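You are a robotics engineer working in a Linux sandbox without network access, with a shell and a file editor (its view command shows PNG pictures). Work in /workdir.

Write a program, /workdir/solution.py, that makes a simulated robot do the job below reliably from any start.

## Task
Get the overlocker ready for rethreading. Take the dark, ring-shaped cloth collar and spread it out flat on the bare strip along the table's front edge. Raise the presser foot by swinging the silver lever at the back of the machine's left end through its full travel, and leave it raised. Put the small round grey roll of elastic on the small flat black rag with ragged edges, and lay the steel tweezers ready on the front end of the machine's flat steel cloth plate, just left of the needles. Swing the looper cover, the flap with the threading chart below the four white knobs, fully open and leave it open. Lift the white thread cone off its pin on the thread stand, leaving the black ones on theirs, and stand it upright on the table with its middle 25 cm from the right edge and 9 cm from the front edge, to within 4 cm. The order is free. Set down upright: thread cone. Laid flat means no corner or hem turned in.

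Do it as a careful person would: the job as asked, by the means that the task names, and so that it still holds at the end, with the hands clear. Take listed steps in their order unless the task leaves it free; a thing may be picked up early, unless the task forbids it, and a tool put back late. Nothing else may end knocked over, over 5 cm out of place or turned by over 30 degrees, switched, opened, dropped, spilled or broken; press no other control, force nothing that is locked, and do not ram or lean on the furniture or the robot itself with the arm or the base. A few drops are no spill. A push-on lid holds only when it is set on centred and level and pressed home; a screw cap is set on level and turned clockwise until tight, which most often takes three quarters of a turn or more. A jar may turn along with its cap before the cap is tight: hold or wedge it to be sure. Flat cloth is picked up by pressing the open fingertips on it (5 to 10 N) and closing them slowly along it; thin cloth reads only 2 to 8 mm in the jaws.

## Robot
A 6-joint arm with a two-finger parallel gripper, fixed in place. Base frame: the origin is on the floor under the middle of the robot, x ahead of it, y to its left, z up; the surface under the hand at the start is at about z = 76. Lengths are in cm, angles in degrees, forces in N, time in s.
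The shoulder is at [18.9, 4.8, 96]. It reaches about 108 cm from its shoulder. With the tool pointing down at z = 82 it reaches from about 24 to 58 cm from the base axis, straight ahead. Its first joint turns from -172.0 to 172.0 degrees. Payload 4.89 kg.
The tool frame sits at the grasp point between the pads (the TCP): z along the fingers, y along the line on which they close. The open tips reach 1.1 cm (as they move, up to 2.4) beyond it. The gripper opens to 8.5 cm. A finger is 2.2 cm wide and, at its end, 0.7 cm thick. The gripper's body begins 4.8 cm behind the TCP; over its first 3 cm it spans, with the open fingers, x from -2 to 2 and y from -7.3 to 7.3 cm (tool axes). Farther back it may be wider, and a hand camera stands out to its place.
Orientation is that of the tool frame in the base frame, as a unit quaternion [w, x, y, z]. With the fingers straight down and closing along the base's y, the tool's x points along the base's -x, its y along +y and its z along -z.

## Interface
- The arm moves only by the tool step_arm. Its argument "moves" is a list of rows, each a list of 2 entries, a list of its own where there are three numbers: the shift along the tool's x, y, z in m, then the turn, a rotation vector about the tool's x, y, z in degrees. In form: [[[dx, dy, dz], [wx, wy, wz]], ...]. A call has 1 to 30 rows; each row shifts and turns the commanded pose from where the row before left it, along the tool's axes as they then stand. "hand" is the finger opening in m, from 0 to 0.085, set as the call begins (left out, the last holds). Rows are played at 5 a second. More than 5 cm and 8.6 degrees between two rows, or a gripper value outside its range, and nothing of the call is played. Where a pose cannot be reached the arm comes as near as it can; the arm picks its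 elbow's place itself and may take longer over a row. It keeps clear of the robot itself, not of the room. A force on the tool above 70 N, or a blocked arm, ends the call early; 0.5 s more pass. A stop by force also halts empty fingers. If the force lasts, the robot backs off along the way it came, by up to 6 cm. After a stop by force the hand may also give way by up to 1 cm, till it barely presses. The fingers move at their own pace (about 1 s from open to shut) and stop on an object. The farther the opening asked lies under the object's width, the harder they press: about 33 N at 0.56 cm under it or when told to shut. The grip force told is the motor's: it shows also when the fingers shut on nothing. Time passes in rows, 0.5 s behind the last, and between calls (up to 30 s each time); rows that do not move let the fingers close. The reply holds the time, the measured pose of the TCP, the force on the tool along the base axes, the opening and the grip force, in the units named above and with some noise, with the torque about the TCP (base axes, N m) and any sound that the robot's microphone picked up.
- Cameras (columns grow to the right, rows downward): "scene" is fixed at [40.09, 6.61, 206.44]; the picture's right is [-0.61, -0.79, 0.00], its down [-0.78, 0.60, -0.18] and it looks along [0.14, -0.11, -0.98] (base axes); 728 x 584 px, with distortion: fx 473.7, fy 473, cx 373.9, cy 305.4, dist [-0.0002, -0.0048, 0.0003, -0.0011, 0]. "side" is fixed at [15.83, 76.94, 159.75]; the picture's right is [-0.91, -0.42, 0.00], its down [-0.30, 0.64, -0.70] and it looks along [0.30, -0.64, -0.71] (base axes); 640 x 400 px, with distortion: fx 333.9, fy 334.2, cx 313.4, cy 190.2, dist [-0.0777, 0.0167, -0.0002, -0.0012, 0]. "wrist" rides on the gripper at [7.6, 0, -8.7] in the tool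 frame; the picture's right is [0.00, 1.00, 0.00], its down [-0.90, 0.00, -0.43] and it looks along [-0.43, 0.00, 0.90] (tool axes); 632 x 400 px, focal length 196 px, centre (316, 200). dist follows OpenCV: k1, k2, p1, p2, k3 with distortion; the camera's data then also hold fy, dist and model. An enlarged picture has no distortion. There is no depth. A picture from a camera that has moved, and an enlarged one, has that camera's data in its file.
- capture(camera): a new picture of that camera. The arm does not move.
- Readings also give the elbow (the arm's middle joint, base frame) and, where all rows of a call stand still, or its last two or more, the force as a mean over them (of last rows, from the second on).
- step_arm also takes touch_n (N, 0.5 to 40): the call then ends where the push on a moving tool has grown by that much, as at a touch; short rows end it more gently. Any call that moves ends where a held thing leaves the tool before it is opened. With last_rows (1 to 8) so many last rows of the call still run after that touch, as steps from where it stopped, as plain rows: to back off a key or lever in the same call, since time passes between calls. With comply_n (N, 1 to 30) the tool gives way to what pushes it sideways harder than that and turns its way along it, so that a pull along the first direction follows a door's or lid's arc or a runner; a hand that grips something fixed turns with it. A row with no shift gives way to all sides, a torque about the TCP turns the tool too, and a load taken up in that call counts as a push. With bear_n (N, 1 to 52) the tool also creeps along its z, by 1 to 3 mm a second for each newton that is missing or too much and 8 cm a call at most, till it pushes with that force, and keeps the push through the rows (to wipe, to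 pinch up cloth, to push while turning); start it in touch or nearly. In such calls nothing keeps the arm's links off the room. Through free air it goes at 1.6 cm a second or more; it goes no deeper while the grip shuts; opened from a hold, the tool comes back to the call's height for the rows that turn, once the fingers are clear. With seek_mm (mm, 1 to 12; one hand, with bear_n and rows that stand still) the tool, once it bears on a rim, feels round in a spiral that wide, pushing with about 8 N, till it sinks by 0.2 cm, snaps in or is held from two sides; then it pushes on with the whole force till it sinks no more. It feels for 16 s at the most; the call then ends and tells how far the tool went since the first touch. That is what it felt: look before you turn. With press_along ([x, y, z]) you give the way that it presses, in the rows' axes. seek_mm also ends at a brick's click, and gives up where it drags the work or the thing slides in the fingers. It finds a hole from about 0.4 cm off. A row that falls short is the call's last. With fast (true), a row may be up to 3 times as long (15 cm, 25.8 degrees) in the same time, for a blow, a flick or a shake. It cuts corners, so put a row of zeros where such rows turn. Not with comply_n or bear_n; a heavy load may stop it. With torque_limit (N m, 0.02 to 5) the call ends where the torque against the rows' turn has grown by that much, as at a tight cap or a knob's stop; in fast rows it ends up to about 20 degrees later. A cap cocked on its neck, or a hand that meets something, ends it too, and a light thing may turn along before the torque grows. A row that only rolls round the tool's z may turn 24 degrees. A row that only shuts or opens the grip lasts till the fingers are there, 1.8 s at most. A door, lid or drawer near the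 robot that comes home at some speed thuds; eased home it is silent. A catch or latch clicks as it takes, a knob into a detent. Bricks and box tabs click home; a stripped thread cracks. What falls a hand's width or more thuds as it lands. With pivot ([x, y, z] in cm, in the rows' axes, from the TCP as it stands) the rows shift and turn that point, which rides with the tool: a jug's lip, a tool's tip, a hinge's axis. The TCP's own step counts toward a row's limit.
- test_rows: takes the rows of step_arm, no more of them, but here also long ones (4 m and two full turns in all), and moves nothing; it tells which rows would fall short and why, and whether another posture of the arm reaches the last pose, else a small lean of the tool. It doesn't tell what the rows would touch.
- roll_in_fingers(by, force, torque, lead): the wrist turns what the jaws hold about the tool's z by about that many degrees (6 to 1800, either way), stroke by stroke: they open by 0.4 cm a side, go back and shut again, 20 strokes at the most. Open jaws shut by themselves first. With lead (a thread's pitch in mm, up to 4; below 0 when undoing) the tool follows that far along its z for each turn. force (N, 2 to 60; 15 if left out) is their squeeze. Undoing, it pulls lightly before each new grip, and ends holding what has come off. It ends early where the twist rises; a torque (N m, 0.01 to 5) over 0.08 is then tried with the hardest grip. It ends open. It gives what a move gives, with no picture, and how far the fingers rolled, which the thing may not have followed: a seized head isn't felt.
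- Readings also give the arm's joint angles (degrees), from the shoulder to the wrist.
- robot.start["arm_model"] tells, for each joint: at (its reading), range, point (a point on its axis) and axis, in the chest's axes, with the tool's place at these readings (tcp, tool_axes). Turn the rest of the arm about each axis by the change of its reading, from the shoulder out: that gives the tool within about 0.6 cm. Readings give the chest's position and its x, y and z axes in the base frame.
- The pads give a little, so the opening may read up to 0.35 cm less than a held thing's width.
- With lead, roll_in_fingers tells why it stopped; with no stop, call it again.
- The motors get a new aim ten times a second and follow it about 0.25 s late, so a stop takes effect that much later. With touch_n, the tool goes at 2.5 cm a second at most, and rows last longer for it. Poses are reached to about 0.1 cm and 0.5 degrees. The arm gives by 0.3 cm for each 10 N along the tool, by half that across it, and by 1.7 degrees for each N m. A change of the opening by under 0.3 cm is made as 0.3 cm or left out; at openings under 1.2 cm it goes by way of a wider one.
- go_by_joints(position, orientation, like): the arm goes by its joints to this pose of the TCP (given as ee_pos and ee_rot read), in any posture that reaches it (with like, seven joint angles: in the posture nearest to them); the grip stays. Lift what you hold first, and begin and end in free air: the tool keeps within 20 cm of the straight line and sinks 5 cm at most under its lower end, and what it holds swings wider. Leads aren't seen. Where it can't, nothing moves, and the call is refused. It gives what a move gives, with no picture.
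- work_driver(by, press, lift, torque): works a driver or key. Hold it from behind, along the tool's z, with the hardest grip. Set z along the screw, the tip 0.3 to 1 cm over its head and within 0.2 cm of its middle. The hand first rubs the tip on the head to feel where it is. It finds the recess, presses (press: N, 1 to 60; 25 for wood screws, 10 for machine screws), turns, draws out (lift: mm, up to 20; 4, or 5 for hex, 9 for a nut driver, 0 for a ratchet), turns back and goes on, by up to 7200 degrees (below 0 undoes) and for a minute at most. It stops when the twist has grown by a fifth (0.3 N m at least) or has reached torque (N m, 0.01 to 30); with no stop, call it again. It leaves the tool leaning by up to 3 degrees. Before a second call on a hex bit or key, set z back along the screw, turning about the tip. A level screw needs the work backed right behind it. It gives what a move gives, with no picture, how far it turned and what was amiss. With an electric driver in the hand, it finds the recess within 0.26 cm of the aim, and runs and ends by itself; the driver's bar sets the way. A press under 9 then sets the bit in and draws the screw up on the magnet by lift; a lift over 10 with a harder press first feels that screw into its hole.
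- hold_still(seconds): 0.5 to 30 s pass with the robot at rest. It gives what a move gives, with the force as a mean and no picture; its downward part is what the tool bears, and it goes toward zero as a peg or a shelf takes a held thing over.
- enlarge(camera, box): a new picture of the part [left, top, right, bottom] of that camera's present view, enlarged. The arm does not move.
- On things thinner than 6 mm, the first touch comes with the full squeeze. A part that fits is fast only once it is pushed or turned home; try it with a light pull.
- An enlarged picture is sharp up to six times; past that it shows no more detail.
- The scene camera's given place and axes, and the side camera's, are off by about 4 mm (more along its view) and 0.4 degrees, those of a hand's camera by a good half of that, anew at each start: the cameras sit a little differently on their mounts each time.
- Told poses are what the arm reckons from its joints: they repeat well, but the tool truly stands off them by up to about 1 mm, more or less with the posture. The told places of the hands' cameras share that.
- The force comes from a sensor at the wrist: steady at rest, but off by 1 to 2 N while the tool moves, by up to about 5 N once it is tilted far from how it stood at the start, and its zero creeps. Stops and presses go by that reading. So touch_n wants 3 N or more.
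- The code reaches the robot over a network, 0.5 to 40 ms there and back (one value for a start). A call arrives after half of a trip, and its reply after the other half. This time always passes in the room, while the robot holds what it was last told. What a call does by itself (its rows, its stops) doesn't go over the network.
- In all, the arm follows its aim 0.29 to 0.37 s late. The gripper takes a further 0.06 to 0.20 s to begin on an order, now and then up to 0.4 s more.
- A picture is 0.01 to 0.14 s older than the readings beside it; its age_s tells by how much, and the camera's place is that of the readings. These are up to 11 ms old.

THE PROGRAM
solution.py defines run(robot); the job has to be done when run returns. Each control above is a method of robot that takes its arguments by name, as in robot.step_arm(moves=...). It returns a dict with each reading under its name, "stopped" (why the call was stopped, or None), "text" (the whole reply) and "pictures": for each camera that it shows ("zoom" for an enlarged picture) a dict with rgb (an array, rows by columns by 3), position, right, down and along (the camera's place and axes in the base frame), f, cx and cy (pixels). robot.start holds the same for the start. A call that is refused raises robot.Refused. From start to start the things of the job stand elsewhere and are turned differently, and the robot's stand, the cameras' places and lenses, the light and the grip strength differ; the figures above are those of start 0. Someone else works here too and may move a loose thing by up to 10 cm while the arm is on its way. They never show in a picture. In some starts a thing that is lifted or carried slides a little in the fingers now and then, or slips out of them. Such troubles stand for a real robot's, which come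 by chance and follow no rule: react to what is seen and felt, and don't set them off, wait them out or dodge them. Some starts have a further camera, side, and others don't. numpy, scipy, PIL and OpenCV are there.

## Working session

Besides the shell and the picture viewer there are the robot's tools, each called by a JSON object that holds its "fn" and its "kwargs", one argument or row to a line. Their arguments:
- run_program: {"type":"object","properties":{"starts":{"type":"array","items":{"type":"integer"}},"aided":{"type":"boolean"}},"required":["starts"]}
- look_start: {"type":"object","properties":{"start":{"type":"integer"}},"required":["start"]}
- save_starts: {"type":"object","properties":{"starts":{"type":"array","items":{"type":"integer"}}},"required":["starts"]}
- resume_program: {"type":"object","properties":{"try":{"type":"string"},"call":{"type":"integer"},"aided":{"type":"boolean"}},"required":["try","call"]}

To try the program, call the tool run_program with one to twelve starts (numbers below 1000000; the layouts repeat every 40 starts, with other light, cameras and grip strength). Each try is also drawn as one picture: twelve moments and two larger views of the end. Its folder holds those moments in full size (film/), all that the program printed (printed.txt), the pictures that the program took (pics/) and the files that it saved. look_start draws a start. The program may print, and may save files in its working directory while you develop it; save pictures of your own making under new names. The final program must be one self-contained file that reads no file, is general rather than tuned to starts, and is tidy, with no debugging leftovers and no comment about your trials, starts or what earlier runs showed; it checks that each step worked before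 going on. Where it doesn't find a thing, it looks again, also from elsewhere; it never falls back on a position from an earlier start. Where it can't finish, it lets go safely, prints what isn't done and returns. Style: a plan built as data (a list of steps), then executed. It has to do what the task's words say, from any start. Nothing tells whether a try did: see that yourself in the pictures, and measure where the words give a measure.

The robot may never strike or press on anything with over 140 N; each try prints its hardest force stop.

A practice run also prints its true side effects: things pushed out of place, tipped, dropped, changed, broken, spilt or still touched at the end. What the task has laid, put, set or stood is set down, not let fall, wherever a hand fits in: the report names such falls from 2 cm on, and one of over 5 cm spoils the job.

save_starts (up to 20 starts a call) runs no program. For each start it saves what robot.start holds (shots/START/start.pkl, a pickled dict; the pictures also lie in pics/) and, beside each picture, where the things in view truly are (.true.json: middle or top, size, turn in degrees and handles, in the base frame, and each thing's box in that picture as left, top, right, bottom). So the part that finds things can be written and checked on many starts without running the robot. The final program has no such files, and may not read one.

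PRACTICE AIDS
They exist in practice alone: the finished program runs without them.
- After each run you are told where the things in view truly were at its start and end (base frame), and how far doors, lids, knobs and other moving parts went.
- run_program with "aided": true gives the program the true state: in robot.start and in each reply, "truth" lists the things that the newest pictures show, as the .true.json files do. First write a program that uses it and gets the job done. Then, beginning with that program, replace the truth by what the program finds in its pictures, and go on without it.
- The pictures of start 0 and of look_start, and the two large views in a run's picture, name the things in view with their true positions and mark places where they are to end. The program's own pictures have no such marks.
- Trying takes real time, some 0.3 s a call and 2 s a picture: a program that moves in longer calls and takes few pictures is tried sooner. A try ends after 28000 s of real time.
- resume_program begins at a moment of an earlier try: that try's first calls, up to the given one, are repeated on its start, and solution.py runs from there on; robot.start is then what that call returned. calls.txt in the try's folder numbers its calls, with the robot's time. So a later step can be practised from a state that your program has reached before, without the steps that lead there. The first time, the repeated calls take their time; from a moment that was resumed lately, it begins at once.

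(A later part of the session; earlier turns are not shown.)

```bash
cd /workdir; cat dev/src/40_job.py
```

```text
# ---------------------------------------------------------------------------------------------- the steps

class Job:
    """The hand, and what has been learned of the workplace."""

    def __init__(self, robot):
        self.robot, self.hand = robot, Hand(robot)
        self.table = None
        self.seen = {}
        self.lever_before = None
        self.settled, self.knocks = set(), Counter()
        self.collar, self.collar_moves, self.spreads = None, 0, []
        self.cone_tries = 0
        self.random = np.random.default_rng(0)

    def on_table(self, x, y):
        return self.table.to_base(vec(x, y, 0))

    def last_seen(self, name):
        return [self.seen[name]] if name in self.seen else []

    def scan(self, finder, spots, close_half):
        """Looks down on spots until a thing shows, then at it from near by; gives what was found and the view."""
        for spot in spots:
            found = finder(self.hand.look_down(spot, 14), spot, 14)
            if found is not None:
                spot = np.atleast_2d(found)[0]
                view = self.hand.look_down(spot, close_half)
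                found = finder(view, spot, close_half)
                if found is not None:
                    return found, view
        return None, None

    def search(self, name, finder, close_half):
        """Scans the front of the table for a loose thing, first where it was last seen."""
        spots = [vec(-15, -2, 0), vec(-15, -26, 0), vec(-15, 24, 0)]
        spots += [self.on_table(13, y) for y in (45, 20, 70, 95)]
        found, view = self.scan(finder, self.last_seen(name) + spots, close_half)
        if found is None:
            raise Trouble(f"no {name} to be seen on the table")
        self.seen[name] = np.atleast_2d(found)[0]
        return found, view

    def back_off(self):
        self.hand.let_go()
        if self.table is not None:
            self.hand.travel((vec(-17, np.clip(self.hand.place[1], -25, 50), CRUISE_HEIGHT + 4), DOWN))


# The workplace

def find_table_corner(job):
    hand, scene = job.hand, job.robot.start["pictures"]["scene"]
    base = Frame(TABLE_HEIGHT * UP)
    for aside in (15, 35, -10, None):
        azimuth, front, right = find_table(View(scene, base))
        if front is not None and right is not None:
            return base.child(heading(azimuth) * front + heading(azimuth + 90) * right, azimuth)
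        if aside is not None:
            hand.frame = base.child(np.zeros(3), azimuth if front is not None else 0)
            hand.move((vec(40, hand.place[1], hand.place[2]), hand.axes), (vec(40, aside, hand.place[2]), DOWN))
            scene = job.robot.capture(camera="scene")["pictures"]["scene"]
    raise Trouble("the table's edges were not found")


def calibrate_camera(hand):
    hand.move((hand.clear_of_body(vec(20, hand.place[1], hand.place[2])), DOWN), opening=FULL_OPENING)
    for y in (80, 92, 68):
        hand.travel(*[(hand.clear_of_body(vec(17, y, z)), DOWN) for z in (26, 14)])
        offset = camera_offset(hand.robot.enlarge(camera="wrist", box=[211, 180, 421, 313])["pictures"]["zoom"])
        if offset is not None:
            hand.camera_offset = offset
            return


def find_machine(hand):
    for x, y in ((42, 45), (42, 70), (42, 25), (42, 90)):
        hand.travel((hand.clear_of_body(vec(x - 18, y, 26)), DOWN))
        first = hand.look(vec(x, y, 14), 13, 28, 0, 32)
        rays = find_knobs(first)
        if rays is None:
            continue
        row = np.mean([first.eye + ray * (KNOB_HEIGHT - first.eye[2]) / ray[2] for ray in rays], axis=0)
        views = [hand.look(row - 3 * UP, 8, 25, azimuth, 32) for azimuth in (0, -35)]
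        rays = [find_knobs(view) for view in views]
        if all(found is not None for found in rays):
            dots = np.array([crossing([view.eye for view in views], pair) for pair in zip(*rays)])
            askew = azimuth_of(dots[-1] - dots[0]) - 90
            return hand.frame.child(dots.mean(0) * [1, 1, 0], askew / 2 if abs(askew) < 1.5 else askew)
    raise Trouble("the machine's knobs were not found")


def survey(job):
    hand = job.hand
    hand.frame = table = find_table_corner(job)
    calibrate_camera(hand)
    hand.frame = machine = find_machine(hand)
    job.table = Frame(machine.from_base(table.origin), table.azimuth - machine.azimuth)


def workplace_is_known(job):
    return job.table is not None


# The roll of elastic

def locate_rag(job):
    spots = [vec(-5, -24, 0), job.on_table(22, 22), job.on_table(22, 50)]
    for spot in job.last_seen("rag") + spots:
        view = job.hand.look_down(spot, 14)
        rag = find_rag(view, spot, 14)
        if rag is not None:
            job.seen["rag"] = rag
            return rag, view
    raise Trouble("the rag was not found")


def put_roll_on_rag(job):
    hand, opening = job.hand, 6.0
    rag, _ = locate_rag(job)
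    roll, view = job.search("roll", find_roll, 7)
    closing = min(heading(np.arange(0.0, 180.0, 15.0)),
                  key=lambda d: clutter(view, finger_marks(roll, d, opening)) + 0.08 * abs(d[0]))
    axes = upright(closing) if min(room_for_hand(roll), room_for_hand(rag)) > 0.5 else lean(0, 20)
    at = roll + 0.3 * UP - axes[:, 2] * tip_reach(2 * ROLL_RADIUS)
    hand.move((at + 7 * UP, axes), (at + 2 * UP, axes), opening=opening)
    if hand.feel((at, axes)) and hand.place[2] > at[2] + 0.3:
        raise Trouble("the fingers came down on something beside the roll")
    hand.grip(3.2, 4.5)
    hand.shift(3 * UP)
    hand.carry_low(rag + hand.place - roll)
    if not hand.lower(4, force=3, step=0.4):
        raise Trouble("the roll met nothing to lie on")
    hand.release(5.5)
    hand.shift(7 * UP)
    job.seen["roll"] = job.seen["rag"]


def roll_is_on_rag(job):
    rag, view = locate_rag(job)
    roll = find_roll(view, rag, 5, floor=0.2)
    return roll is not None and np.linalg.norm((roll - rag)[:2]) < 2.5


# The collar

PLATE_GATE = (vec(-18, 19, 22), DOWN)


def look_at_plate(hand):
    hand.enter(PLATE_GATE)
    return hand.look(PLATE_MIDDLE, 7.5, 22, 0, 50)


def locate_collar(job):
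    spots = [job.table.to_base(COLLAR_GOAL), vec(-12, 22, 0), job.on_table(15, 65), vec(-12, 45, 0), vec(-15, 0, 0)]
    for spot in job.last_seen("collar") + spots:
        for half in (13, 13, 16):
            found = find_collar(job.hand.look_down(spot, half), spot, half, job.table)
            if found is None:
                break
            collar, cut_off = found
            spot = collar.middle
            if not cut_off and all(np.linalg.norm(spot - rag) > 6 for rag in job.last_seen("rag")):
                job.seen["collar"] = spot
                return collar
    raise Trouble("the collar was not found")


def is_on_strip(job, points, margin):
    depth, along, _ = job.table.from_base(points).T
    return margin < depth.min() and depth.max() < STRIP_DEPTH - margin and along.max() < TABLE_WIDTH - margin


def pinch(hand, point, axes):
    """Presses the slightly open fingertips on cloth and closes them on it."""
    opening = 2.4
    at = point - tip_reach(opening) * axes[:, 2] - (0.66 * axes[:, 0] if axes[2, 2] > -0.99 else 0)
    hand.move((at + 6 * UP, axes), (at + 2 * UP, axes), opening=opening)
    if not hand.lower(3):
        raise Trouble("there was nothing under the fingers to pinch")
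    hand.wait(3, press=6)
    hand.grip(0.08, 1.6, press=6)


def lay_out(job, side, tilt):
    """Lowers the hanging collar on to the strip while drawing it along, so that it trails out flat.

    Fingers that are tilted toward the robot take up the slack of a bowed side that hangs there.
    """
    hand, along = job.hand, side * job.table.axes[:, 1]
    end = job.table.to_base(COLLAR_GOAL + [2, 0, 0]) + 6.5 * along + 1.2 * UP
    start = end - 28 * along + 15 * UP

    def pose(done):
        axes = lean(0, -tilt * min(1, 4 * (1 - done)))
        return start + (end - start) * done - tip_reach(0) * axes[:, 2], axes

    hand.move((pose(0)[0] + 3 * UP, pose(0)[1]), pose(0), step=4)
    hand.move(*[pose(done) for done in np.linspace(0, 1, 17)[1:]])
    hand.lower(2)
    hand.release(2.4, press=4)
    hand.shift(4 * UP)
    job.seen["collar"], job.spreads = job.table.to_base(COLLAR_GOAL), []


def lay_out_again(job, collar):
    """Lifts the collar by its narrow end, or by any far point of its hem where that end is not in order."""
    hand, random = job.hand, job.random
    awkward = 5.0 * ((hand.reach_to(collar.rim) < NEAREST - 2) | (collar.rim[:, 0] > -6))
    hem, outward = collar.hem_toward(collar.axes @ heading(random.normal(8, 3)), collar.origin, -awkward)
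    flawed = collar.dent > 1.5 and np.linalg.norm(hem - collar.flaw_place) < 2.5
    by_narrow_end = collar.fit > 45 and random.random() < (0.3 if flawed else 0.95)
    if not by_narrow_end:
        farness = 0.15 * np.linalg.norm(collar.rim - collar.middle, axis=1)
        hem, outward = collar.hem_toward(heading(random.uniform(0, 360)), collar.middle, farness - awkward)
    axes = upright(outward)
    pinch(hand, hem - random.uniform(1.1, 1.5) * outward + 0.2 * UP, axes)
    hand.move((hand.clear_of_body(hand.place + 19 * UP), axes), step=3)
    bowed_side_near = collar.axes[:, 1] @ axes[:, 0] > 0
    lay_out(job, np.sign(outward @ axes[:, 1]), 30 if by_narrow_end and bowed_side_near else 0)


def stroke(hand, start, shift):
    """Drags cloth with the fingers upright, or leaning out where the robot's body is near."""
    nearest = min(hand.reach_to(start), hand.reach_to(start + shift))
    tilt = np.degrees(np.arcsin(np.clip((NEAREST - nearest) / WRIST_LENGTH, 0, 0.5)))
    hand.drag(start, shift, turn_about(np.cross(UP, hand.outward(start)), tilt) @ upright(shift))


def smooth_out(job, collar):
    """Draws the worst part of the hem outward; where the strip has no room for that, draws the collar back."""
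    shift = (min(collar.dent, 5) + job.random.uniform(1.5, 3)) * collar.flaw_normal
    if is_on_strip(job, collar.rim + shift, 2):
        stroke(job.hand, collar.flaw_place - 1.2 * collar.flaw_normal, shift)
        return
    shift = job.table.axes @ ((COLLAR_GOAL - job.table.from_base(collar.middle)) * [1, 0.3, 0])
    if np.linalg.norm(shift) < 3:
        shift = shift - 3 * collar.flaw_normal
    hem, outward = collar.hem_toward(unit(shift), collar.middle)
    stroke(job.hand, hem - 1.3 * outward, shift)


def spread_collar(job):
    """One move toward a flat collar: off the plate, then strokes while they gain ground, else a new lay."""
    hand, collar = job.hand, job.collar
    job.collar, job.collar_moves = None, job.collar_moves + 1
    if "collar" not in job.seen:
        band = find_draped_band(look_at_plate(hand))
        if band is not None:
            pinch(hand, band, lean(0, 30))
            hand.shift(vec(-1, 1, 5), vec(-5, 3, 13), step=1.5)
            hand.way_out = []
            lay_out(job, -1, 20)
            return
        hand.withdraw()
    collar = collar or locate_collar(job)
    job.spreads.append(collar.spread)
    gaining = len(job.spreads) < 3 or (len(job.spreads) < 12 and collar.spread > job.spreads[-3] + 2)
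    near_goal = np.linalg.norm(collar.middle - job.table.to_base(COLLAR_GOAL)) < 13
    if collar.fit > 45 and near_goal and gaining:
        smooth_out(job, collar)
    else:
        lay_out_again(job, collar)


def collar_is_spread(job):
    """Whether it lies flat on the strip. Slight ripples are borne the more, the longer they have withstood."""
    collar = locate_collar(job)
    allowed = np.interp(job.collar_moves, [15, 100], [1.0, 1.7]) + (0.4 if "collar" in job.settled else 0)
    if is_on_strip(job, collar.rim, 2.3) and collar.unevenness() < allowed:
        job.settled.add("collar")
        return True
    job.collar = collar
    return False


# The tweezers

TWEEZERS_AZIMUTH, TURNING_PLACE = 57.0, vec(-18, 14, 6)


def pick_tweezers(job):
    """Takes the tweezers where the fingers have room, raking them out first if they lie close to the machine.

    Returns how far from their middle they are held, along the tool's x.
    """
    hand, opening = job.hand, 2.2
    (middle, heel), view = job.search("tweezers", find_tweezers, 9)
    if max(room_for_hand(middle + side * 2.5 * heel) for side in (1, -1)) < 0:
        behind = middle + vec(min(2.6, room_for_hand(middle) + 7), 0, 0.6)
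        hand.drag(behind, vec(room_for_hand(behind) - 2.5, 0, 0), lean(0, 35))
        (middle, heel), view = job.search("tweezers", find_tweezers, 9)
    across = np.cross(UP, heel)
    axes = upright(across)

    def awkwardness(offset):
        return clutter(view, finger_marks(middle + offset * heel, across, opening)) + 0.015 * abs(offset - 0.5)

    offsets = [offset for offset in (0.0, 4.7, 2.5, -2.5, -4.5) if room_for_hand(middle + offset * heel) >= 0]
    for offset in sorted(offsets, key=awkwardness):
        at = middle + offset * heel + (tip_reach(opening) + 0.17) * UP
        hand.move((at + 5 * UP, axes), (at + 2.5 * UP, axes), opening=opening)
        if not hand.feel((at, axes), step=0.4) or hand.place[2] < at[2] + 0.2:
            hand.grip(0.12, 1.3)
            return offset * float(heel @ axes[:, 0])
        hand.shift(3 * UP)
    raise Trouble("the fingers found no room beside the tweezers")


def lay_tweezers_on_plate(job):
    hand = job.hand
    offset = pick_tweezers(job)
    fingers = lean(TWEEZERS_AZIMUTH - 90, 25 + 1.4 * abs(offset))[:, 2]
    axes = tool_axes(fingers, heading(TWEEZERS_AZIMUTH) * (1 if offset > 0 else -1))
    at = PLATE_MIDDLE + vec(-0.1, 0.3, 0.45) + offset * axes[:, 0] - 2.4 * axes[:, 2]
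    hand.shift(3.5 * UP, vec(min(0, room_for_hand(hand.place) - 8), 0, 3.5), step=1.5)
    hand.carry_low(TURNING_PLACE)
    hand.enter((TURNING_PLACE, DOWN), (TURNING_PLACE, axes), (vec(-10, 19, at[2] + 2.5), axes))
    hand.move((at + 2.5 * UP, axes), step=3)
    if not hand.lower(3.5, force=3, step=0.3):
        raise Trouble("the tweezers met nothing to lie on")
    hand.shift(0.15 * UP)
    hand.release(1.8)
    hand.shift(UP - 3 * axes[:, 2], step=1.5)
    hand.withdraw()
    del job.seen["tweezers"]


def tweezers_are_on_plate(job):
    view = look_at_plate(job.hand)
    job.hand.withdraw()
    found = find_tweezers(view, PLATE_MIDDLE, 7, PLATE_HEIGHT, np.arange(-18.0, 19.0, 2.0) + TWEEZERS_AZIMUTH)
    return found is not None and np.linalg.norm(found[0] - PLATE_MIDDLE) < 3.5


# The presser foot's lever

LEVER_GATE = (vec(-14, 33, 28), DOWN)


def lever_picture(hand):
    """The log brightness over the space that the lever's handle swings through."""
    hand.enter(LEVER_GATE)
    view = hand.look(LEVER_PIVOT + vec(0, 5, -2), 5, 30, -35, 25)
    swing, radius = np.meshgrid(np.radians(np.arange(-6.0, 47.0)), np.arange(4.0, 7.0, 0.1))
    tone = view.sample(LEVER_PIVOT + np.dstack([0 * swing, radius * np.cos(swing), -radius * np.sin(swing)]))
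    return tone - np.median(tone)


def raise_presser_foot(job):
    hand, axes = job.hand, lean(-90, 10)

    def pad(angle):
        """The pose in which the shut fingertips lie on the handle at an angle of its swing."""
        return LEVER_PIVOT + turn_about([-1, 0, 0], angle) @ vec(0, 6.2, 0.5) - tip_reach(0) * axes[:, 2], axes

    if job.lever_before is None:
        job.lever_before = lever_picture(hand)
    hand.enter(LEVER_GATE, (vec(-4, 33, 28), axes), (LEVER_PIVOT + vec(0, 11, 9), axes), opening=0)
    hand.move(pad(-15), step=2)
    touched = hand.feel(*[pad(angle) for angle in range(-10, 56, 5)], force=12)
    if touched and hand.place[2] < pad(LEVER_TRAVEL - 8)[0][2]:
        job.settled.add("lever")
    hand.shift(vec(0, 2, 2))
    hand.withdraw()


def presser_foot_is_raised(job):
    if "lever" not in job.settled:
        return False
    change = np.abs(lever_picture(job.hand) - job.lever_before)
    job.hand.withdraw()
    return min(change[:, :13].mean(), change[:, -13:].mean()) > 0.08


# The looper cover

def on_cover(angle, up, out):
    """A point of the cover, given from its hinge, with the cover opened by an angle."""
    return COVER_HINGE + turn_about([0, -1, 0], angle) @ vec(out, 0, up)


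def cover_is_ajar(job):
    """Whether the dark panel behind the cover shows in place of the pale chart."""
    view = job.hand.look(vec(0, 1, 8), 10, 28, 0, 32)
    y, z = np.meshgrid(np.arange(-4.0, 6.0, 0.2), np.arange(6.0, 9.0, 0.2))
    panel = np.nanmedian(view.sample(np.dstack([np.full(y.shape, 4.5), y, z])))
    return panel < np.percentile(view.tone, 75) - 0.8


def pull_cover_ajar(hand):
    axes = lean(0, 58)

    def tab(angle, out):
        return on_cover(angle, 11.45, out) + 1.1 * axes[:, 0] - 2.3 * axes[:, 2], axes

    hand.move(tab(0, -7), tab(0, -1.2), opening=5)
    if not hand.feel(tab(0, 1), step=0.3):
        raise Trouble("the cover was not where the fingers felt for it")
    out = hand.place[0] - tab(0, 0)[0][0] - 0.2
    hand.move(tab(0, out))
    hand.grip(2.8, 4.0, opening=2)
    hand.loaded = False
    hand.feel(*[tab(angle, out - angle / 80) for angle in range(3, 34, 3)], force=25, step=0.7)
    hand.release(5)
    hand.shift(vec(-3, 0, 4))


def open_cover(job):
    hand, axes = job.hand, lean(0, 40)

    def rim(angle, depth):
        return on_cover(angle, 11.7, 2.4) - 1.1 * axes[:, 0] + (depth - tip_reach(0)) * axes[:, 2], axes

    if not cover_is_ajar(job):
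        pull_cover_ajar(hand)
    hand.move(rim(27, -2), opening=0)
    hand.feel(rim(27, 1.3), force=5)
    touched = hand.feel(*[rim(angle, 1.3) for angle in range(30, 92, 3)], force=12, step=0.7)
    if touched and hand.place[2] < rim(COVER_TRAVEL - 6, 1.3)[0][2]:
        job.settled.add("cover")
    hand.shift(vec(0.5, 0, 1.5), vec(-4, 0, 9))


def cover_is_open(job):
    return "cover" in job.settled and cover_is_ajar(job)


# The thread cone

STAND_GATE, CONE_TILT = (vec(-14, -18, 30), lean(-20, 55)), 67


def facing_at(hand, place):
    """The azimuth along which the leaning hand reaches a place of the table well."""
    return float(np.interp(hand.reach_to(place), [29, 43, 60, 80, 95], [50, 25, 10, 10, -10]))


def cone_goal(job):
    goal = job.table.to_base(CONE_GOAL)
    return goal, facing_at(job.hand, goal)


def spots_under_cone_way(job):
    return [cone_goal(job)[0], vec(-22, -27, 0), vec(-12, -30, 0), vec(-2, -33, 0)]


def locate_cone_at_stand(hand):
    """The foot of the cone, on its pin or hanging by its thread from the guide; or None."""
    hand.enter(STAND_GATE)
    for *spot, azimuth in ((14, -32, 16, -15), (10, -23, 13, 0), (20, -20, 16, -15), (8, -42, 16, -15)):
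        views = [hand.look(spot + 7 * UP, 11.5, 33, azimuth + aside, 15) for aside in (0, -30)]
        foot = find_cone(views, spot, 10, spot[2] + np.linspace(-1, 1, 5))
        if foot is not None:
            return foot
    hand.withdraw()
    return None


def locate_standing_cone(hand, spot):
    for aside, half in ((0, 7), (-20, 12)):
        view = hand.look(spot + 3 * UP, half + 2, 28, facing_at(hand, spot) + aside, 38)
        foot = find_cone([view], spot, half, [0.0])
        if foot is not None:
            return view.eye + (foot - view.eye) * view.eye[2] / (view.eye[2] - foot[2])
    return None


def grip_cone(hand, foot, axes):
    at = foot + CONE_GRIP * UP
    hand.move((at - 9 * axes[:, 2], axes), opening=8)
    if hand.feel((at - 0.3 * axes[:, 2], axes), force=5, step=1):
        raise Trouble("the fingers met something on their way round the cone")
    hand.grip(3.3, 4.7, opening=3)


def cone_in_hand(hand):
    """The held cone's foot and its axis, which may have slid and tipped between the fingers.

    Of fits that are equally good the one nearest to the camera is taken, as it just fills the foot ring.
    """
    at, across = hand.place + 0.3 * hand.axes[:, 2], hand.axes[:, 1]
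    view = hand.zoom(at - 6 * UP, 9, lowest=np.inf)

    def pose(v):
        axis = turn_about(across, v[1]) @ UP
        return at - axis * v[0] + across * v[2], axis

    def likeness(v):
        return float(cone_likeness(view, *pose(v)))

    guess = max(((length, tilt, 0) for length in np.arange(5.0, 12.5, 0.25) for tilt in np.arange(-40.0, 41.0, 4.0)),
                key=likeness)
    best, _ = polish(lambda v: likeness(v) + 0.008 * v[1], guess, [0.15, 2, 0.1])
    return pose(best if likeness(best) > 0.45 else (CONE_GRIP, 0, 0))


def lift_cone_off_pin(job, foot):
    """Lifts the cone over its pin and brings it down in front of the stand; returns the fingers' tilt."""
    hand, at, lift = job.hand, foot + CONE_GRIP * UP, (PIN_HEIGHT + 1.1) * UP
    grips = [grip for grip in ((0, CONE_TILT), (-10, CONE_TILT), (-20, 69))
             if hand.can_reach((at, lean(*grip)), (at + lift + UP, lean(*grip)))] or [(-32, 73)]
    azimuth, tilt = grips[job.cone_tries % len(grips)]
    job.cone_tries += 1
    axes = lean(azimuth, tilt)
    grip_cone(hand, foot, axes)
    at, width = hand.place, hand.opening
    if hand.feel((at + lift, axes), force=12, step=1.5):
        raise Trouble("the cone or its thread caught on the way up")
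    slid = foot[2] + lift[2] - cone_in_hand(hand)[0][2]
    if slid > 1.6 or hand.opening < width - 0.25:
        hand.lower(lift[2], force=8, step=1.0)
        hand.release(8)
        raise Trouble("the cone slid in the fingers, so it was put back on its pin")
    if slid > 0.5:
        lift = lift + slid * UP
        hand.feel((at + lift, axes), force=12)
    if hand.feel((at + lift + vec(-2, -1.5, 0), axes), force=6):
        hand.move((at + lift, axes))
        raise Trouble("the cone did not come clear of its pin")
    hand.move((at + lift + vec(-4, -2.5, -3.8), lean(0.85 * azimuth - 8, tilt)),
              (at + vec(-7, -2.5, 8), lean(0.6 * azimuth - 22, tilt)), (at + vec(-10, 0, 6), lean(-55, tilt)), step=1.5)
    return tilt


def draw_thread_free(hand, pull):
    """Draws the cone down and away, so that its thread rises clear of the fingers, until the thread lets go."""
    start, axes, hand.way_out = hand.place, hand.axes, []
    for force in (20, 30, 40):
        if not hand.feel((start + pull, axes), force=force):
            return
        hand.move((start, axes), step=1.5)
    raise Trouble("the cone's thread would not come free")


def take_cone_from_stand(job):
    hand = job.hand
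    foot = locate_cone_at_stand(hand)
    if foot is None:
        return None
    if foot[2] > 14.5:
        tilt, pull = lift_cone_off_pin(job, foot), vec(-6.8, -5.3, -12.3)
    else:
        tilt, pull = CONE_TILT, vec(-11, -8, -4)
        grip_cone(hand, foot, lean(15, tilt))
    draw_thread_free(hand, pull)
    hand.move((vec(-12, -33, 17), lean((cone_goal(job)[1] - 55) / 2, tilt)), step=3)
    return tilt


def take_standing_cone(job):
    hand = job.hand
    for spot in spots_under_cone_way(job):
        foot = locate_standing_cone(hand, spot)
        if foot is not None and (foot := locate_standing_cone(hand, foot)) is not None:
            grip_cone(hand, foot, lean(facing_at(hand, foot), CONE_TILT))
            hand.shift(5 * UP)
            return CONE_TILT
    return None


def grip_lying_cone(hand, middle, tip):
    """Takes a lying cone from above, by the first grip in reach; gives its turn from the cone's axis, and its tilt."""
    for turn, tilt in ((0, CONE_TILT - 90), (180, -20), (0, 20), (180, 20)):
        axes = lean(azimuth_of(tip) + turn, tilt)
        at = middle + (CONE_GRIP - CONE_HEIGHT / 2) * tip - 0.85 * axes[:, 2]
        way = [(at + height * UP, axes) for height in (9, 5, 0)]
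        if (at - WRIST_LENGTH * axes[:, 2])[0] < 2 and hand.can_reach(*way):
            hand.move(*way[:-1], opening=6.8)
            if hand.feel(way[-1], force=5) and hand.place[2] > at[2] + 0.4:
                raise Trouble("the fingers came down on something beside the cone")
            hand.grip(3.3, 4.7, opening=3)
            return turn, tilt
    raise Trouble("the cone lies out of reach")


def take_lying_cone(job):
    """Swings a cone that has fallen over upright. Where the grip does not allow that, lays it ready first."""
    hand, (goal, facing) = job.hand, cone_goal(job)
    roomy = goal + vec(4, 0, 8) + max(0, 40 - hand.reach_to(goal)) * hand.outward(goal)
    spots = spots_under_cone_way(job) + [vec(8, -33, 0), vec(-17, -2, 0), vec(-28, -2, 0)]
    for _ in range(3):
        found, _ = job.scan(find_lying_cone, spots, 10)
        if found is None:
            return None
        turn, tilt = grip_lying_cone(hand, *found)
        hand.shift(5 * UP)
        hand.move((roomy, lean(0, tilt)), (roomy, lean(facing + turn, tilt)), step=3)
        if (turn, tilt) == (0, CONE_TILT - 90):
            hand.move((roomy + 6 * UP, lean(facing, CONE_TILT)))
            return CONE_TILT
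        hand.lower(6, force=3, step=0.4)
        hand.release(6.8)
        hand.shift(8 * UP)
        spots = [roomy * [1, 1, 0]] + spots
    raise Trouble("the cone would not lie so that it can be swung upright")


def stand_cone_on_table(job):
    """Takes the cone from the stand, or from wherever it has come down since, and sets it down at its place.

    Each way of taking it gives the tilt of the fingers that hold it upright.
    """
    hand, (goal, facing) = job.hand, cone_goal(job)
    tilt = take_cone_from_stand(job) or take_lying_cone(job) or take_standing_cone(job)
    if tilt is None:
        raise Trouble("the white cone was not found")
    hand.move((goal + vec(9, -5, 15), lean(facing, tilt)), (goal + 14 * UP, lean(facing, tilt)), step=3)
    foot, axis = cone_in_hand(hand)
    upend = Rotation.from_rotvec(np.cross(axis, UP)).as_matrix() if axis[2] < 0.99 else np.eye(3)
    hand.move((goal + 2 * UP + upend @ (hand.place - foot), upend @ hand.axes), step=2)
    if not hand.lower(5, force=3, step=0.4):
        raise Trouble("the cone met nothing to stand on")
    hand.release(7.5)
    hand.shift(10 * UP)


def cone_stands_at_goal(job):
    goal = cone_goal(job)[0]
    foot = locate_standing_cone(job.hand, goal)
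    return foot is not None and np.linalg.norm(foot - goal) < 2.5


# ---------------------------------------------------------------------------------------------- the plan

Step = namedtuple("Step", "goal act check tries")

SURVEY = Step("find the table and the machine", survey, workplace_is_known, 3)
PLAN = [
    Step("put the roll of elastic on the rag", put_roll_on_rag, roll_is_on_rag, 6),
    Step("spread the collar flat on the front strip", spread_collar, collar_is_spread, 160),
    Step("lay the tweezers on the cloth plate", lay_tweezers_on_plate, tweezers_are_on_plate, 6),
    Step("raise the presser foot", raise_presser_foot, presser_foot_is_raised, 3),
    Step("open the looper cover", open_cover, cover_is_open, 3),
    Step("stand the white cone on the table", stand_cone_on_table, cone_stands_at_goal, 7),
]


def attempt(job, goal, *actions):
    """Runs actions and gives the last one's result; where one goes wrong, lets go safely and gives False."""
    try:
        return [action(job) for action in actions][-1]
    except Exception as trouble:
        print(f"{goal}: {trouble!r}")
        job.knocks[goal] += isinstance(trouble, Knock)
    try:
        job.back_off()
    except (Trouble, job.robot.Refused) as trouble:
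        print(f"backing off: {trouble!r}")
    return False


def carry_out(job, step):
    """Acts and checks until the step has worked, its tries are used up or it has twice run into something."""
    return any(job.knocks[step.goal] < 2 and attempt(job, step.goal, step.act, step.check) for _ in range(step.tries))


def run(robot):
    job, undone = Job(robot), PLAN
    if carry_out(job, SURVEY):
        for step in PLAN:
            carry_out(job, step)
        undone = [step for step in PLAN if not (attempt(job, step.goal, step.check) or carry_out(job, step))]
    print("Not done: " + "; ".join(step.goal for step in undone) if undone else "All done.")
```

```bash
cd /workdir; cat dev/src/20_view.py; cat dev/devlog.py; cat dev/h11.py
```

```text
# ---------------------------------------------------------------------------------------------- pictures

class View:
    """A picture with its camera's place and axes in a frame."""

    def __init__(self, picture, frame, offset=(0.0, 0.0, 0.0), lowest=np.inf):
        axes = np.array([picture["right"], picture["down"], picture["along"]], float)
        self.eye = frame.from_base(np.asarray(picture["position"], float) + np.asarray(offset) @ axes)
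        self.axes = axes @ frame.axes
        self.focal = vec(picture["f"], picture.get("fy", picture["f"]))
        self.centre = vec(picture["cx"], picture["cy"])
        self.distortion = picture.get("dist")
        self.lowest = lowest
        self.rgb = np.asarray(picture["rgb"], np.float32)
        self.tone = np.log(self.rgb.mean(2) + 10)

    def sample(self, points, image=None):
        """What the picture (its log brightness by default) shows at points; NaN where they are out of view."""
        local = (np.asarray(points, float) - self.eye) @ self.axes.T
        depth = np.maximum(local[..., 2], 1e-3)
        x, y = local[..., 0] / depth, local[..., 1] / depth
        hidden = ~(y <= self.lowest)
        if self.distortion is not None:
            k1, k2, p1, p2, k3 = self.distortion
            r = x * x + y * y
            gain = 1 + k1 * r + k2 * r * r + k3 * r ** 3
            hidden |= r > 2
            x, y = (x * gain + 2 * p1 * x * y + p2 * (r + 2 * x * x),
                    y * gain + p1 * (r + 2 * y * y) + 2 * p2 * x * y)
        u, v = (np.where(hidden, -9, c + f * w) for c, f, w in zip(self.centre, self.focal, (x, y)))
        image = self.tone if image is None else image
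        return ndimage.map_coordinates(image, [v.ravel(), u.ravel()], order=1, cval=np.nan).reshape(u.shape)

    def ray(self, u, v):
        return unit(np.append((vec(u, v) - self.centre) / self.focal, 1) @ self.axes)

    def at_height(self, u, v, z):
        ray = self.ray(u, v)
        return self.eye + ray * (z - self.eye[2]) / ray[2]


def crossing(eyes, rays):
    """The point nearest to some rays."""
    across = [np.eye(3) - np.outer(ray, ray) for ray in rays]
    return np.linalg.solve(sum(across), sum(m @ eye for m, eye in zip(across, eyes)))


def camera_offset(picture):
    """How far the wrist camera stands off its told place (right, down, along), from the open fingertips."""
    gap_depth, edge_depth, edge_slope = 12.3, 11.7, 0.158
    xs, ys = np.arange(-0.5, 0.5, 0.001), np.arange(0.02, 0.36, 0.001)
    u, v = np.meshgrid(picture["cx"] + picture["f"] * xs, picture["cy"] + picture["f"] * ys)
    grey = ndimage.map_coordinates(picture["rgb"].mean(2), [v, u], order=1, mode="nearest")
    dark = cv2.morphologyEx((grey < 0.65 * np.median(grey[:100])).astype(np.uint8), cv2.MORPH_OPEN, np.ones((15, 15)))
    inner, top = [], []
    for side in (1, -1):
        finger = dark[:, ::side][:, :300]
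        row = np.argmax(finger.sum(1) > 30)
        columns = np.flatnonzero(finger[row:row + 140].sum(0) > 10)
        if not len(columns):
            return None
        inner.append(xs[::side][columns[-1]])
        top.append(ys[row])
    depth = FULL_OPENING / (inner[1] - inner[0])
    along = gap_depth - depth
    offset = vec(-np.mean(inner) * depth, edge_slope * edge_depth - np.mean(top) * (edge_depth - along), along)
    return offset if abs(top[0] - top[1]) < 0.015 and np.all(np.abs(offset) < [1.0, 1.0, 1.8]) else None


def find_table(view):
    """The table's azimuth and the distances of its front and right edge in a view; None for an edge not seen."""
    step = 0.25
    points = grid((30, -10), 80, 120, step, 0)
    tone = cv2.GaussianBlur(view.sample(points, np.log(view.rgb.min(2) + 8)), (0, 0), 1.2)
    gx, gy = (np.nan_to_num(g) / step for g in np.gradient(tone))
    strength = np.hypot(gx, gy)
    edge = strength > 0.15
    points, weight, facing = points[edge], np.minimum(strength[edge], 0.5), np.degrees(np.arctan2(gy, gx))[edge]
    bins = np.arange(-130, 130, 0.1)
    places = bins[:-1] + 0.05

    def longest_edge(azimuth, allowed, among=True):
        chosen = (np.cos(np.radians(facing - azimuth)) > 0.97) & among
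        lengths = np.histogram(points[chosen] @ heading(azimuth), bins, weights=weight[chosen])[0]
        lengths = ndimage.gaussian_filter1d(lengths, 3) * allowed * step * step / 0.05
        return lengths.max(), azimuth, places[lengths.argmax()]

    near = (places > 8) & (places < 45)
    azimuth = max(longest_edge(a, near) for a in np.arange(-80.0, 80.0))[1]
    length, azimuth, front = max(longest_edge(azimuth + a, near) for a in np.arange(-1, 1, 0.05))
    depth = points @ heading(azimuth) - front
    side_length, _, right = longest_edge(azimuth + 90, places < -10, (depth > 1) & (depth < 45))
    return azimuth, front if length > 30 else None, right if side_length > 18 else None


def find_knobs(view):
    """The rays to the brass dots of the four knobs, from right to left, or None."""
    rgb = cv2.GaussianBlur(view.rgb, (0, 0), 1.0)
    warmth = np.log((rgb[..., 0] + 10) / (rgb[..., 2] + 10))
    warmth = cv2.morphologyEx(warmth, cv2.MORPH_TOPHAT, disc(25))
    count, _, stats, centres = cv2.connectedComponentsWithStats((warmth > 0.3).astype(np.uint8))
    pixels = [centres[i] for i in range(1, count) if 12 < stats[i, 4] < 400 and stats[i, 2:4].max() < 28]
    places = np.array([view.at_height(*pixel, KNOB_HEIGHT) for pixel in pixels])
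    rows = []
    for first in places:
        for last in places:
            if last[1] - first[1] > 7 and abs(np.linalg.norm(last - first) - 3 * KNOB_PITCH) < 0.8:
                misses = np.linalg.norm(np.linspace(first, last, 4)[:, None] - places, axis=2)
                rows.append((misses.min(1).max(), tuple(misses.argmin(1))))
    if not rows or min(rows)[0] > 0.25:
        return None
    return [view.ray(*pixels[i]) for i in min(rows)[1]]


def dark_patches(view, points, level=0.45):
    """Masks of the dark patches among a grid of points, the largest first."""
    grey = view.sample(points, view.rgb.mean(2))
    if np.isnan(grey).all():
        return []
    labels, count = ndimage.label(grey < level * np.nanpercentile(grey, 75))
    sizes = np.bincount(labels.ravel())[1:]
    return [labels == i + 1 for i in np.argsort(-sizes)[:min(count, 6)]]


def is_cut_off(mask, view, points):
    """Whether a patch runs out of the grid or out of the view."""
    seen = ndimage.binary_erosion(~np.isnan(view.sample(points)), iterations=2)
    return bool((mask & ~seen).any())


def find_rag(view, centre, half):
    """The middle of a small black patch that lies free on the table, or None."""
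    step = 0.2
    points = grid(centre, half, 1.5 * half, step, 0.2)
    for mask in dark_patches(view, points):
        whole = ndimage.binary_fill_holes(cv2.morphologyEx(mask.astype(np.uint8), cv2.MORPH_CLOSE, disc(5)))
        inside = ndimage.distance_transform_edt(whole) * step
        solid = (whole.sum() - mask.sum()) * step ** 2 < 22
        if 60 < whole.sum() * step ** 2 < 220 and inside.max() > 3 and solid and not is_cut_off(mask, view, points):
            return points[inside > 0.8 * inside.max()].mean(0) * [1, 1, 0]
    return None


def find_roll(view, centre, half, floor=0.0):
    """The place of the roll, known by its rim and the pale ring on its top, or None."""
    spokes = heading(np.arange(0.0, 360.0, 15.0))

    def likeness(places):
        hub, ring, top, beyond = (view.sample(places[..., None, :] + spokes * r) for r in (1.15, 1.5, 1.82, 2.5))
        pale = np.clip(ring - np.maximum(hub, top), -0.1, 0.12) / 0.12
        rim = np.clip(np.abs(beyond - top), 0, 0.25) / 0.25
        return np.nan_to_num(pale * rim, nan=-0.3).mean(-1)

    points = grid(centre, half, 1.5 * half, 0.15, floor + ROLL_HEIGHT)
    guess = points[peak(likeness(points) * is_open_table(points))]
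    place, score = polish(lambda v: likeness(vec(*v, guess[2])), guess[:2], [0.1, 0.1])
    return vec(*place, floor) if score > 0.4 else None


def fit_tweezers(marks, points, step, azimuths):
    """How well the tweezers' shape fits what stands out on a grid of points, and their x, y and azimuth then."""
    size, length = len(marks), round(TWEEZERS_LENGTH / step)
    guesses = []
    for azimuth in azimuths:
        spin = cv2.getRotationMatrix2D((size // 2, size // 2), -azimuth, 1)
        band = cv2.blur(cv2.warpAffine(marks.astype(np.float32), spin, (size, size)), (7, 1))
        ridge = band - np.minimum(np.roll(band, 13, 1), np.roll(band, -13, 1))
        part = cv2.blur(ridge, (1, length // 5))
        parts = np.array([np.roll(part, k * (length // 5), 0) for k in range(-3, 4)])
        score = (parts[1:-1].mean(0) + parts[1:-1].min(0) - np.abs(parts[0]) / 2 - np.abs(parts[-1]) / 2) / 2
        i, j = peak(score)
        column, row = cv2.invertAffineTransform(spin) @ vec(j, i, 1)
        guesses.append((score[i, j], points[0, 0, 0] + row * step, points[0, 0, 1] + column * step, azimuth))

    stations = np.linspace(-0.485, 0.485, 40)[:, None] * TWEEZERS_LENGTH
    spread = np.interp(stations, [-6.85, -3.0, 5.4], [0.52, 0.55, 0.1])

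    def likeness(pose):
        middle, along, across = vec(*pose[:2], 0), heading(pose[2]), heading(pose[2] + 90)

        def marked(ahead, aside):
            index = (middle + ahead * along + aside * across - points[0, 0])[:, :2] / step
            return ndimage.map_coordinates(marks, index.T, order=1)

        blades = np.mean([marked(stations, side * spread + nudge) for side in (1, -1) for nudge in (-0.1, 0.1)])
        flanks = np.mean([marked(stations, side * (spread + 0.6)) for side in (1, -1)])
        ends = np.mean([marked(stations[k] * np.linspace(1.04, 1.2, 8)[:, None], side * spread[k])
                        for k in (0, -1) for side in (1, -1)])
        return blades - 0.6 * flanks - 0.25 * ends

    ridge_score, x, y, azimuth = max(guesses)
    fits = [polish(likeness, [x, y, azimuth + flip], [0.3, 0.3, 2]) for flip in (0, 180)]
    return max((ridge_score + score, *pose) for pose, score in fits)


def find_tweezers(view, centre, half, floor=0.0, azimuths=np.arange(0.0, 180.0, 2.0)):
    """The middle of the tweezers and the direction from there to their heel, or None.

    They show dark, but on the table a blade that lies flat may also glare in the lamp's light.
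    """
    step = 0.1
    points = grid(centre, 1.5 * half, 1.5 * half, step, floor + TWEEZERS_HEIGHT / 2)
    tone = view.sample(points)
    seen = ~np.isnan(tone) & (is_open_table(points) | (floor > 0))
    tone = cv2.GaussianBlur(tone[tuple(ndimage.distance_transform_edt(~seen, return_indices=True)[1])], (0, 0), 0.7)
    dark = np.clip(cv2.morphologyEx(tone, cv2.MORPH_BLACKHAT, disc(2.2 / step)) - 0.04, 0, 0.25) / 0.25
    glare = np.clip(tone - cv2.medianBlur((40 * tone).astype(np.uint8), 25) / 40 - 0.05, 0, 0.08) / 0.08
    looks = [dark] if floor else [dark, np.maximum(dark, glare)]
    score, x, y, azimuth = max(fit_tweezers(marks * seen, points, step, azimuths) for marks in looks)
    return (vec(x, y, floor), heading(azimuth)) if score > 0.75 else None


def cone_sampler(view, feet, axis):
    """A function that reads a view round a cone, by height, radius and angles from its side that faces the camera."""
    feet = np.asarray(feet, float)[..., None, :]
    toward = view.eye - feet
    toward = toward - (toward @ axis)[..., None] * axis
    toward /= np.linalg.norm(toward, axis=-1, keepdims=True)
    aside = np.cross(axis, toward)

    def tone(height, radius, angles):
        height, radius, a = (np.reshape(value, (-1, 1)) for value in (height, radius, np.radians(angles)))
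        return view.sample(feet + axis * height + radius * (toward * np.cos(a) + aside * np.sin(a)))

    return tone


def contrast(bright, dark, full=0.9):
    return np.nan_to_num(np.clip((bright - dark) / full, -1 / 3, 1)).mean(-1)


def cone_likeness(view, feet, axis=UP):
    """How well a pale cone with a black foot ring fits a view, for places of its foot."""
    tone = cone_sampler(view, feet, axis)
    front, sides = np.linspace(-65, 65, 7), vec(-90, 90)
    ring = tone(0.3, CONE_RADIUS, front)
    body = np.min([tone(h, 2.1, front / 2) for h in (2.5, 4.0, 5.5)], axis=0)
    return (contrast(tone(1.0, 2.2, front), ring) + contrast(tone(-0.35, CONE_RADIUS, front), ring)
            + contrast(tone(0.2, CONE_RADIUS + 0.3, sides), tone(0.25, CONE_RADIUS, sides * 0.75))
            + contrast(body, ring)) / 4


def find_cone(views, centre, half, heights):
    """The foot of the upright pale cone as seen in some views, or None. A single view has to show it plainly."""
    def likeness(feet):
        return np.min([cone_likeness(view, feet) for view in views], axis=0)

    feet = np.array([grid(centre, half, half, 0.3, z) for z in heights])
    foot, score = polish(lambda v: np.mean([cone_likeness(view, v) for view in views]), feet[peak(likeness(feet))],
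                         [0.2, 0.2, 0.1])
    return foot if likeness(foot) > (0.6 if len(views) > 1 else 0.77) else None


def find_lying_cone(view, centre, half):
    """The middle of a pale cone that lies on the table and the direction from there to its black tip, or None."""
    front, sides = vec(-40, 0, 40), vec(-90, 90)
    heights, radii = np.repeat([2.0, 5.0, 8.0, 11.0], 2), np.repeat([2.2, 2.05, 1.95, 1.8], 2)

    def likeness(middles, azimuth):
        axis = heading(azimuth) - 0.04 * UP
        feet = middles - axis * CONE_HEIGHT / 2
        tone = cone_sampler(view, feet, axis)
        body, tip = tone(heights, radii, np.tile(sides / 5, 4)), CONE_HEIGHT - 0.25
        pale = body.min(-1, keepdims=True)
        ends = contrast(pale, tone(0.3, CONE_RADIUS, front)) * contrast(pale, tone(tip, 1.0, front))
        outline = cone_likeness(view, feet, axis) + contrast(tone(tip, 1.3, sides), tone(tip, 0.75, sides)) / 2
        flanks = contrast(body, tone(heights, radii + 0.2, np.tile(sides, 4)), 0.15)
        return np.maximum(ends, 0) * np.maximum(flanks, 0) * (1 + outline) / 2.5

    points = grid(centre, half, 1.5 * half, 0.35, 2.0)
    turn, *cell = peak(np.array([likeness(points, azimuth) for azimuth in range(0, 360, 6)]))
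    pose, score = polish(lambda v: likeness(vec(*v[:2], 2.0), v[2]), [*points[tuple(cell)][:2], 6 * turn],
                         [0.2, 0.2, 2])
    return (vec(*pose[:2], 2.0), heading(pose[2])) if score > 0.45 else None


def clutter(view, points):
    """How much there is to see, other than bare table, at some points."""
    middle = points.reshape(-1, 3).mean(0)
    bare = np.nanpercentile(view.sample(grid(middle, 4, 4, 0.2, 0)), 75)
    return float(np.nan_to_num(np.clip(bare - view.sample(points) - 0.15, 0, 0.3) / 0.3, nan=0.5).mean())


def finger_marks(place, closing, opening):
    """Points of the table that the two fingertips would come down on."""
    aside, out = np.meshgrid(np.linspace(-1.4, 1.4, 15), np.linspace(0, 1.0, 6) + opening / 2)
    return np.array([place + side * out[..., None] * closing + aside[..., None] * np.cross(UP, closing)
                     for side in (1, -1)])


def find_draped_band(view):
    """Where a band of dark cloth crosses the front end of the cloth plate, or None."""
    step = 0.05
    points = grid((PLATE_FRONT + 0.9, PLATE_MIDDLE[1] - 0.5), 0.2, 6.5, step, PLATE_HEIGHT + 0.1)
    grey = view.sample(points, view.rgb.mean(2)).mean(0)
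    labels, count = ndimage.label(grey < 0.5 * np.nanpercentile(grey, 75))
    for label in range(1, count + 1):
        band = points[len(points) // 2, labels == label]
        if len(band) * step > 1.2:
            return band[min(len(band) // 2, round(1.5 / step))]
    return None


def fit_flat_collar(mask, points):
    """How well the collar's flat shape can be laid on a mask, and its origin and axes then, mirrored if face down."""
    def features(image):
        gx, gy = np.gradient(cv2.GaussianBlur(image, (0, 0), 1.2))
        return np.dstack([0.16 * image, gx, gy])

    step, border, half = 3 * Collar.STEP, 20, 40
    padded = np.pad(mask.astype(np.float32), 3 * border)
    seen = features(cv2.resize(padded, None, fx=1 / 3, fy=1 / 3, interpolation=cv2.INTER_AREA))
    fits = []
    for axes in (turn_about(UP, azimuth) * [1, face, 1] for face in (1, -1) for azimuth in range(0, 360, 6)):
        outlines = [np.round(16 * (line @ axes[1::-1, :2].T / step + half)) for line in (COLLAR_HEM, COLLAR_HOLE)]
        shape = np.zeros((2 * half + 1,) * 2, np.uint8)
        cv2.fillPoly(shape, [outline.astype(np.int32) for outline in outlines], 1, shift=4)
        score = cv2.matchTemplate(seen, features(shape.astype(np.float32)), cv2.TM_CCORR)
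        origin = points[0, 0, :2] + (vec(*peak(score)) + half - border + 1 / 3) * step
        fits.append((float(score.max()), vec(*origin, 0), axes))
    return max(fits, key=lambda fit: fit[0])


class Collar:
    """The collar as seen from above, held against its flat shape."""
    STEP = 0.1

    def __init__(self, mask, points):
        whole = ndimage.binary_fill_holes(mask)
        self.area, self.spread = mask.sum() * self.STEP ** 2, whole.sum() * self.STEP ** 2
        self.middle = points[mask].mean(0) * [1, 1, 0]
        contour = max(cv2.findContours(whole.astype(np.uint8), cv2.RETR_EXTERNAL, cv2.CHAIN_APPROX_NONE)[0], key=len)
        self.rim = resampled(smoothed(points[contour[:, 0, 1], contour[:, 0, 0]] * [1, 1, 0], 2), self.STEP)
        self.normals = outward_normals(self.rim, 12)
        self.fit, self.origin, self.axes = fit_flat_collar(mask, points)
        hem = smoothed(resampled(COLLAR_HEM, 0.4), 2) @ self.axes[:, :2].T + self.origin

        # The dent is where the rim falls shortest of the flat hem, the kink where it bends most sharply.
        bare = ndimage.map_coordinates(whole, (hem - points[0, 0])[:, :2].T / self.STEP, order=0) == 0
        gaps = np.linalg.norm(hem[:, None] - self.rim, axis=2).min(1) * bare
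        worst = smoothed(gaps, 2).argmax()
        self.dent, self.flaw_normal = gaps[worst], outward_normals(hem, 3)[worst]
        offsets = self.rim - hem[worst]
        aside = np.linalg.norm(np.cross(offsets, self.flaw_normal), axis=1)
        self.flaw_place = self.rim[(np.linalg.norm(offsets, axis=1) + aside).argmin()]
        bends = np.linalg.norm(self.rim - 2 * smoothed(self.rim, 7) + smoothed(self.rim, 10), axis=1)
        bends *= np.linalg.norm(self.rim - hem[0], axis=1) > 3
        self.kink = bends.max()
        if self.dent < 0.8 and self.kink > 0.05:
            self.flaw_place, self.flaw_normal = self.rim[bends.argmax()], self.normals[bends.argmax()]

    def unevenness(self):
        """Under 1 for a collar that lies flat with no corner or hem turned in."""
        return max((1 - self.area / COLLAR_AREA) / 0.028, (1 - self.spread / COLLAR_SPREAD) / 0.03,
                   self.dent / 0.75, self.kink / 0.052)

    def hem_toward(self, direction, origin, preference=0.0):
        """The point of the rim that lies in a direction from an origin, and the way out of the cloth there."""
        outward = self.rim - origin
        outward /= np.linalg.norm(outward, axis=1, keepdims=True) + 1e-9
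        best = np.argmax(outward @ direction + preference)
        return self.rim[best], unit(outward[best] + self.normals[best])


def find_collar(view, centre, half, table):
    """The dark cloth of the collar's size nearest to a place, and whether it runs out of the view; or None.

    Where it touches the dark beyond the table's edge or a cloth behind the strip, a narrower area parts it from them.
    """
    points = grid(centre, half, 1.3 * half, Collar.STEP, 0.4)
    depth, along, _ = np.moveaxis(table.from_base(points), -1, 0)
    found = []
    for margin, back in ((1.5, np.inf), (3.5, STRIP_DEPTH - 1)):
        within = (depth > margin) & (depth < back) & (along < TABLE_WIDTH - margin)
        for mask in dark_patches(view, np.where(within[..., None], points, np.nan)):
            thick = ndimage.distance_transform_edt(mask).max() * Collar.STEP > 1
            if thick and 25 < mask.sum() * Collar.STEP ** 2 < 1.15 * COLLAR_AREA:
                cut_off = is_cut_off(mask, view, points)
                distance = np.linalg.norm(points[mask].mean(0) - centre)
                found.append((distance + 15 * cut_off + 2 * margin, mask, cut_off))
    if not found:
        return None
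    _, mask, cut_off = min(found, key=lambda patch: patch[0])
    return Collar(mask, points), cut_off


# dev logging
import pickle as _pk, functools as _ft, time as _tm, traceback as _tb
np.set_printoptions(precision=2,suppress=True,linewidth=200)
def note(*a): open('log.txt','a').write(' '.join(str(x) for x in a)+'\n')
_H={}
def _wrap(name):
    f=globals()[name]
    def g(*a,**k):
        r=f(*a,**k); s=r
        if name=='find_collar' and r is not None: c=r[0]; s='area %.1f spread %.1f fit %.0f dent %.2f kink %.3f U %.2f mid %s cut %s'%(c.area,c.spread,c.fit,c.dent,c.kink,c.unevenness(),c.middle,r[1])
        if name=='find_knobs': s=r is not None
        note('   ',name,'#%d'%_H.get('n',0),s); return r
    globals()[name]=g
for _n in 'camera_offset find_table find_knobs find_rag find_roll find_tweezers find_cone find_lying_cone grip_lying_cone find_draped_band find_collar cone_in_hand pick_tweezers cover_is_ajar smooth_out lay_out_again'.split(): _wrap(_n)
_zoom=Hand.zoom
def _z(self,*a,**k):
    v=_zoom(self,*a,**k); _H['n']=_H.get('n',0)+1
    w=View.__new__(View); w.__dict__.update(v.__dict__); d=dict(v.__dict__); d['rgb']=cv2.imencode('.jpg',v.rgb[...,::-1].astype(np.uint8),[1,95])[1]; d['tone']=None
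    with open('views.pkl','ab') as f: _pk.dump((_H['n'],d,a,self.place,self.axes,self.frame.origin,self.frame.azimuth),f)
    return v
Hand.zoom=_z
_play=Hand.play
def _p(self,rows,opening=None,**o):
    try: return _play(self,rows,opening,**o)
    finally:
        R=self.reading; note('      play',len(rows),opening,{k:v for k,v in o.items() if k!='press_along'} or '',self.place,'F',R['force'],'op',R['opening'],'t',R['clock'],(R['stopped'] or '')[:70])
Hand.play=_p
def _c(step):
    def act(job): note('STEP',step.goal); step.act(job)
    def check(job): r=step.check(job); note('CHECK',step.goal,r); return r
    return step._replace(act=act,check=check)
PLAN=[_c(s) for s in PLAN]; SURVEY=_c(SURVEY)


def run(robot):
    """cone: drop at a given x on the first carry, recover; then knock it over in several directions and recover"""
    job=Job(robot); hand=job.hand; carry_out(job,SURVEY)
    rng=np.random.default_rng(int(abs(robot.start['pictures']['wrist']['rgb'].sum()))%100000)
    X=rng.choice([2,1,0,0,-1,-2.0]) if DROPX is None else DROPX
    pl=Hand.play; done=[]
    def play(self,rows,opening=None,**o):
        if done or not self.loaded: return pl(self,rows,opening,**o)
        p,ax=self.place,self.axes
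        for k,(d,w) in enumerate(rows):
            p=p+ax@np.array(d)*100; ax=ax@Rotation.from_rotvec(np.radians(w)).as_matrix()
            if p[0]<X+0.3:
                pl(self,rows[:k+1]); done.append(1); note('DROP',self.place); print('DROP',self.place); self.release(5); raise Trouble('test drop')
        return pl(self,rows,opening,**o)
    Hand.play=play
    step=PLAN[-1]
    ok=carry_out(job,step); print('first',ok,hand.reading['clock'])
    for k in range(TIPS):
        if not ok: break
        goal=cone_goal(job)[0]; foot=locate_standing_cone(hand,goal)
        az=rng.uniform(-15,15) if k==0 else rng.choice([-1,1])*rng.uniform(95,135); d=heading(az)
        try:
            hand.move((foot+22*UP,DOWN),opening=0)
            tilt=np.degrees(np.arcsin(np.clip((NEAREST+5-hand.reach_to(foot))/WRIST_LENGTH,0,0.5)))
            ax=turn_about(np.cross(UP,hand.outward(foot)),tilt)@DOWN
            hand.move((foot-4.5*d+20*UP,ax),(foot-4.5*d+13*UP,ax)); hand.move((foot+2*d+13*UP,ax),step=1); hand.shift(7*UP); hand.wait(10)
        except Trouble as t: print('tipping',t); job.back_off()
        note('TIPPED',az); ok=carry_out(job,step); print('tipped to %.0f'%az,ok,hand.reading['clock'])
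DROPX=None; TIPS=0
```

```bash
cd /workdir; for s in 24 10; do echo == $s; cat runs/044_start$s/printed.txt | tail -30; wc -l runs/044_start$s/log.txt; done; ls runs/044_start24
```

```text
== 24
DROP [ -1.75 -37.36  19.9 ]
stand the white cone on the table: Trouble('test drop')
stand the white cone on the table: Trouble('a pose was out of reach')
stand the white cone on the table: Trouble('a pose was out of reach')
stand the white cone on the table: Trouble('a pose was out of reach')
stand the white cone on the table: Trouble('a pose was out of reach')
stand the white cone on the table: Trouble('a pose was out of reach')
stand the white cone on the table: Trouble('a pose was out of reach')
first False 552.3
248 runs/044_start24/log.txt
== 10
DROP [  0.38 -35.43  23.37]
stand the white cone on the table: Trouble('test drop')
stand the white cone on the table: Trouble('a pose was out of reach')
stand the white cone on the table: Trouble('the fingers closed to 3.04 cm, which is not the thing')
stand the white cone on the table: Trouble('the fingers closed to 2.95 cm, which is not the thing')
stand the white cone on the table: Trouble('the fingers closed to 2.95 cm, which is not the thing')
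stand the white cone on the table: Trouble('the fingers closed to 3.00 cm, which is not the thing')
stand the white cone on the table: Trouble('the fingers closed to 3.00 cm, which is not the thing')
first False 274.0
148 runs/044_start10/log.txt
calls.txt
film
film.png
log.txt
pics
printed.txt
solution.py
views.pkl
```

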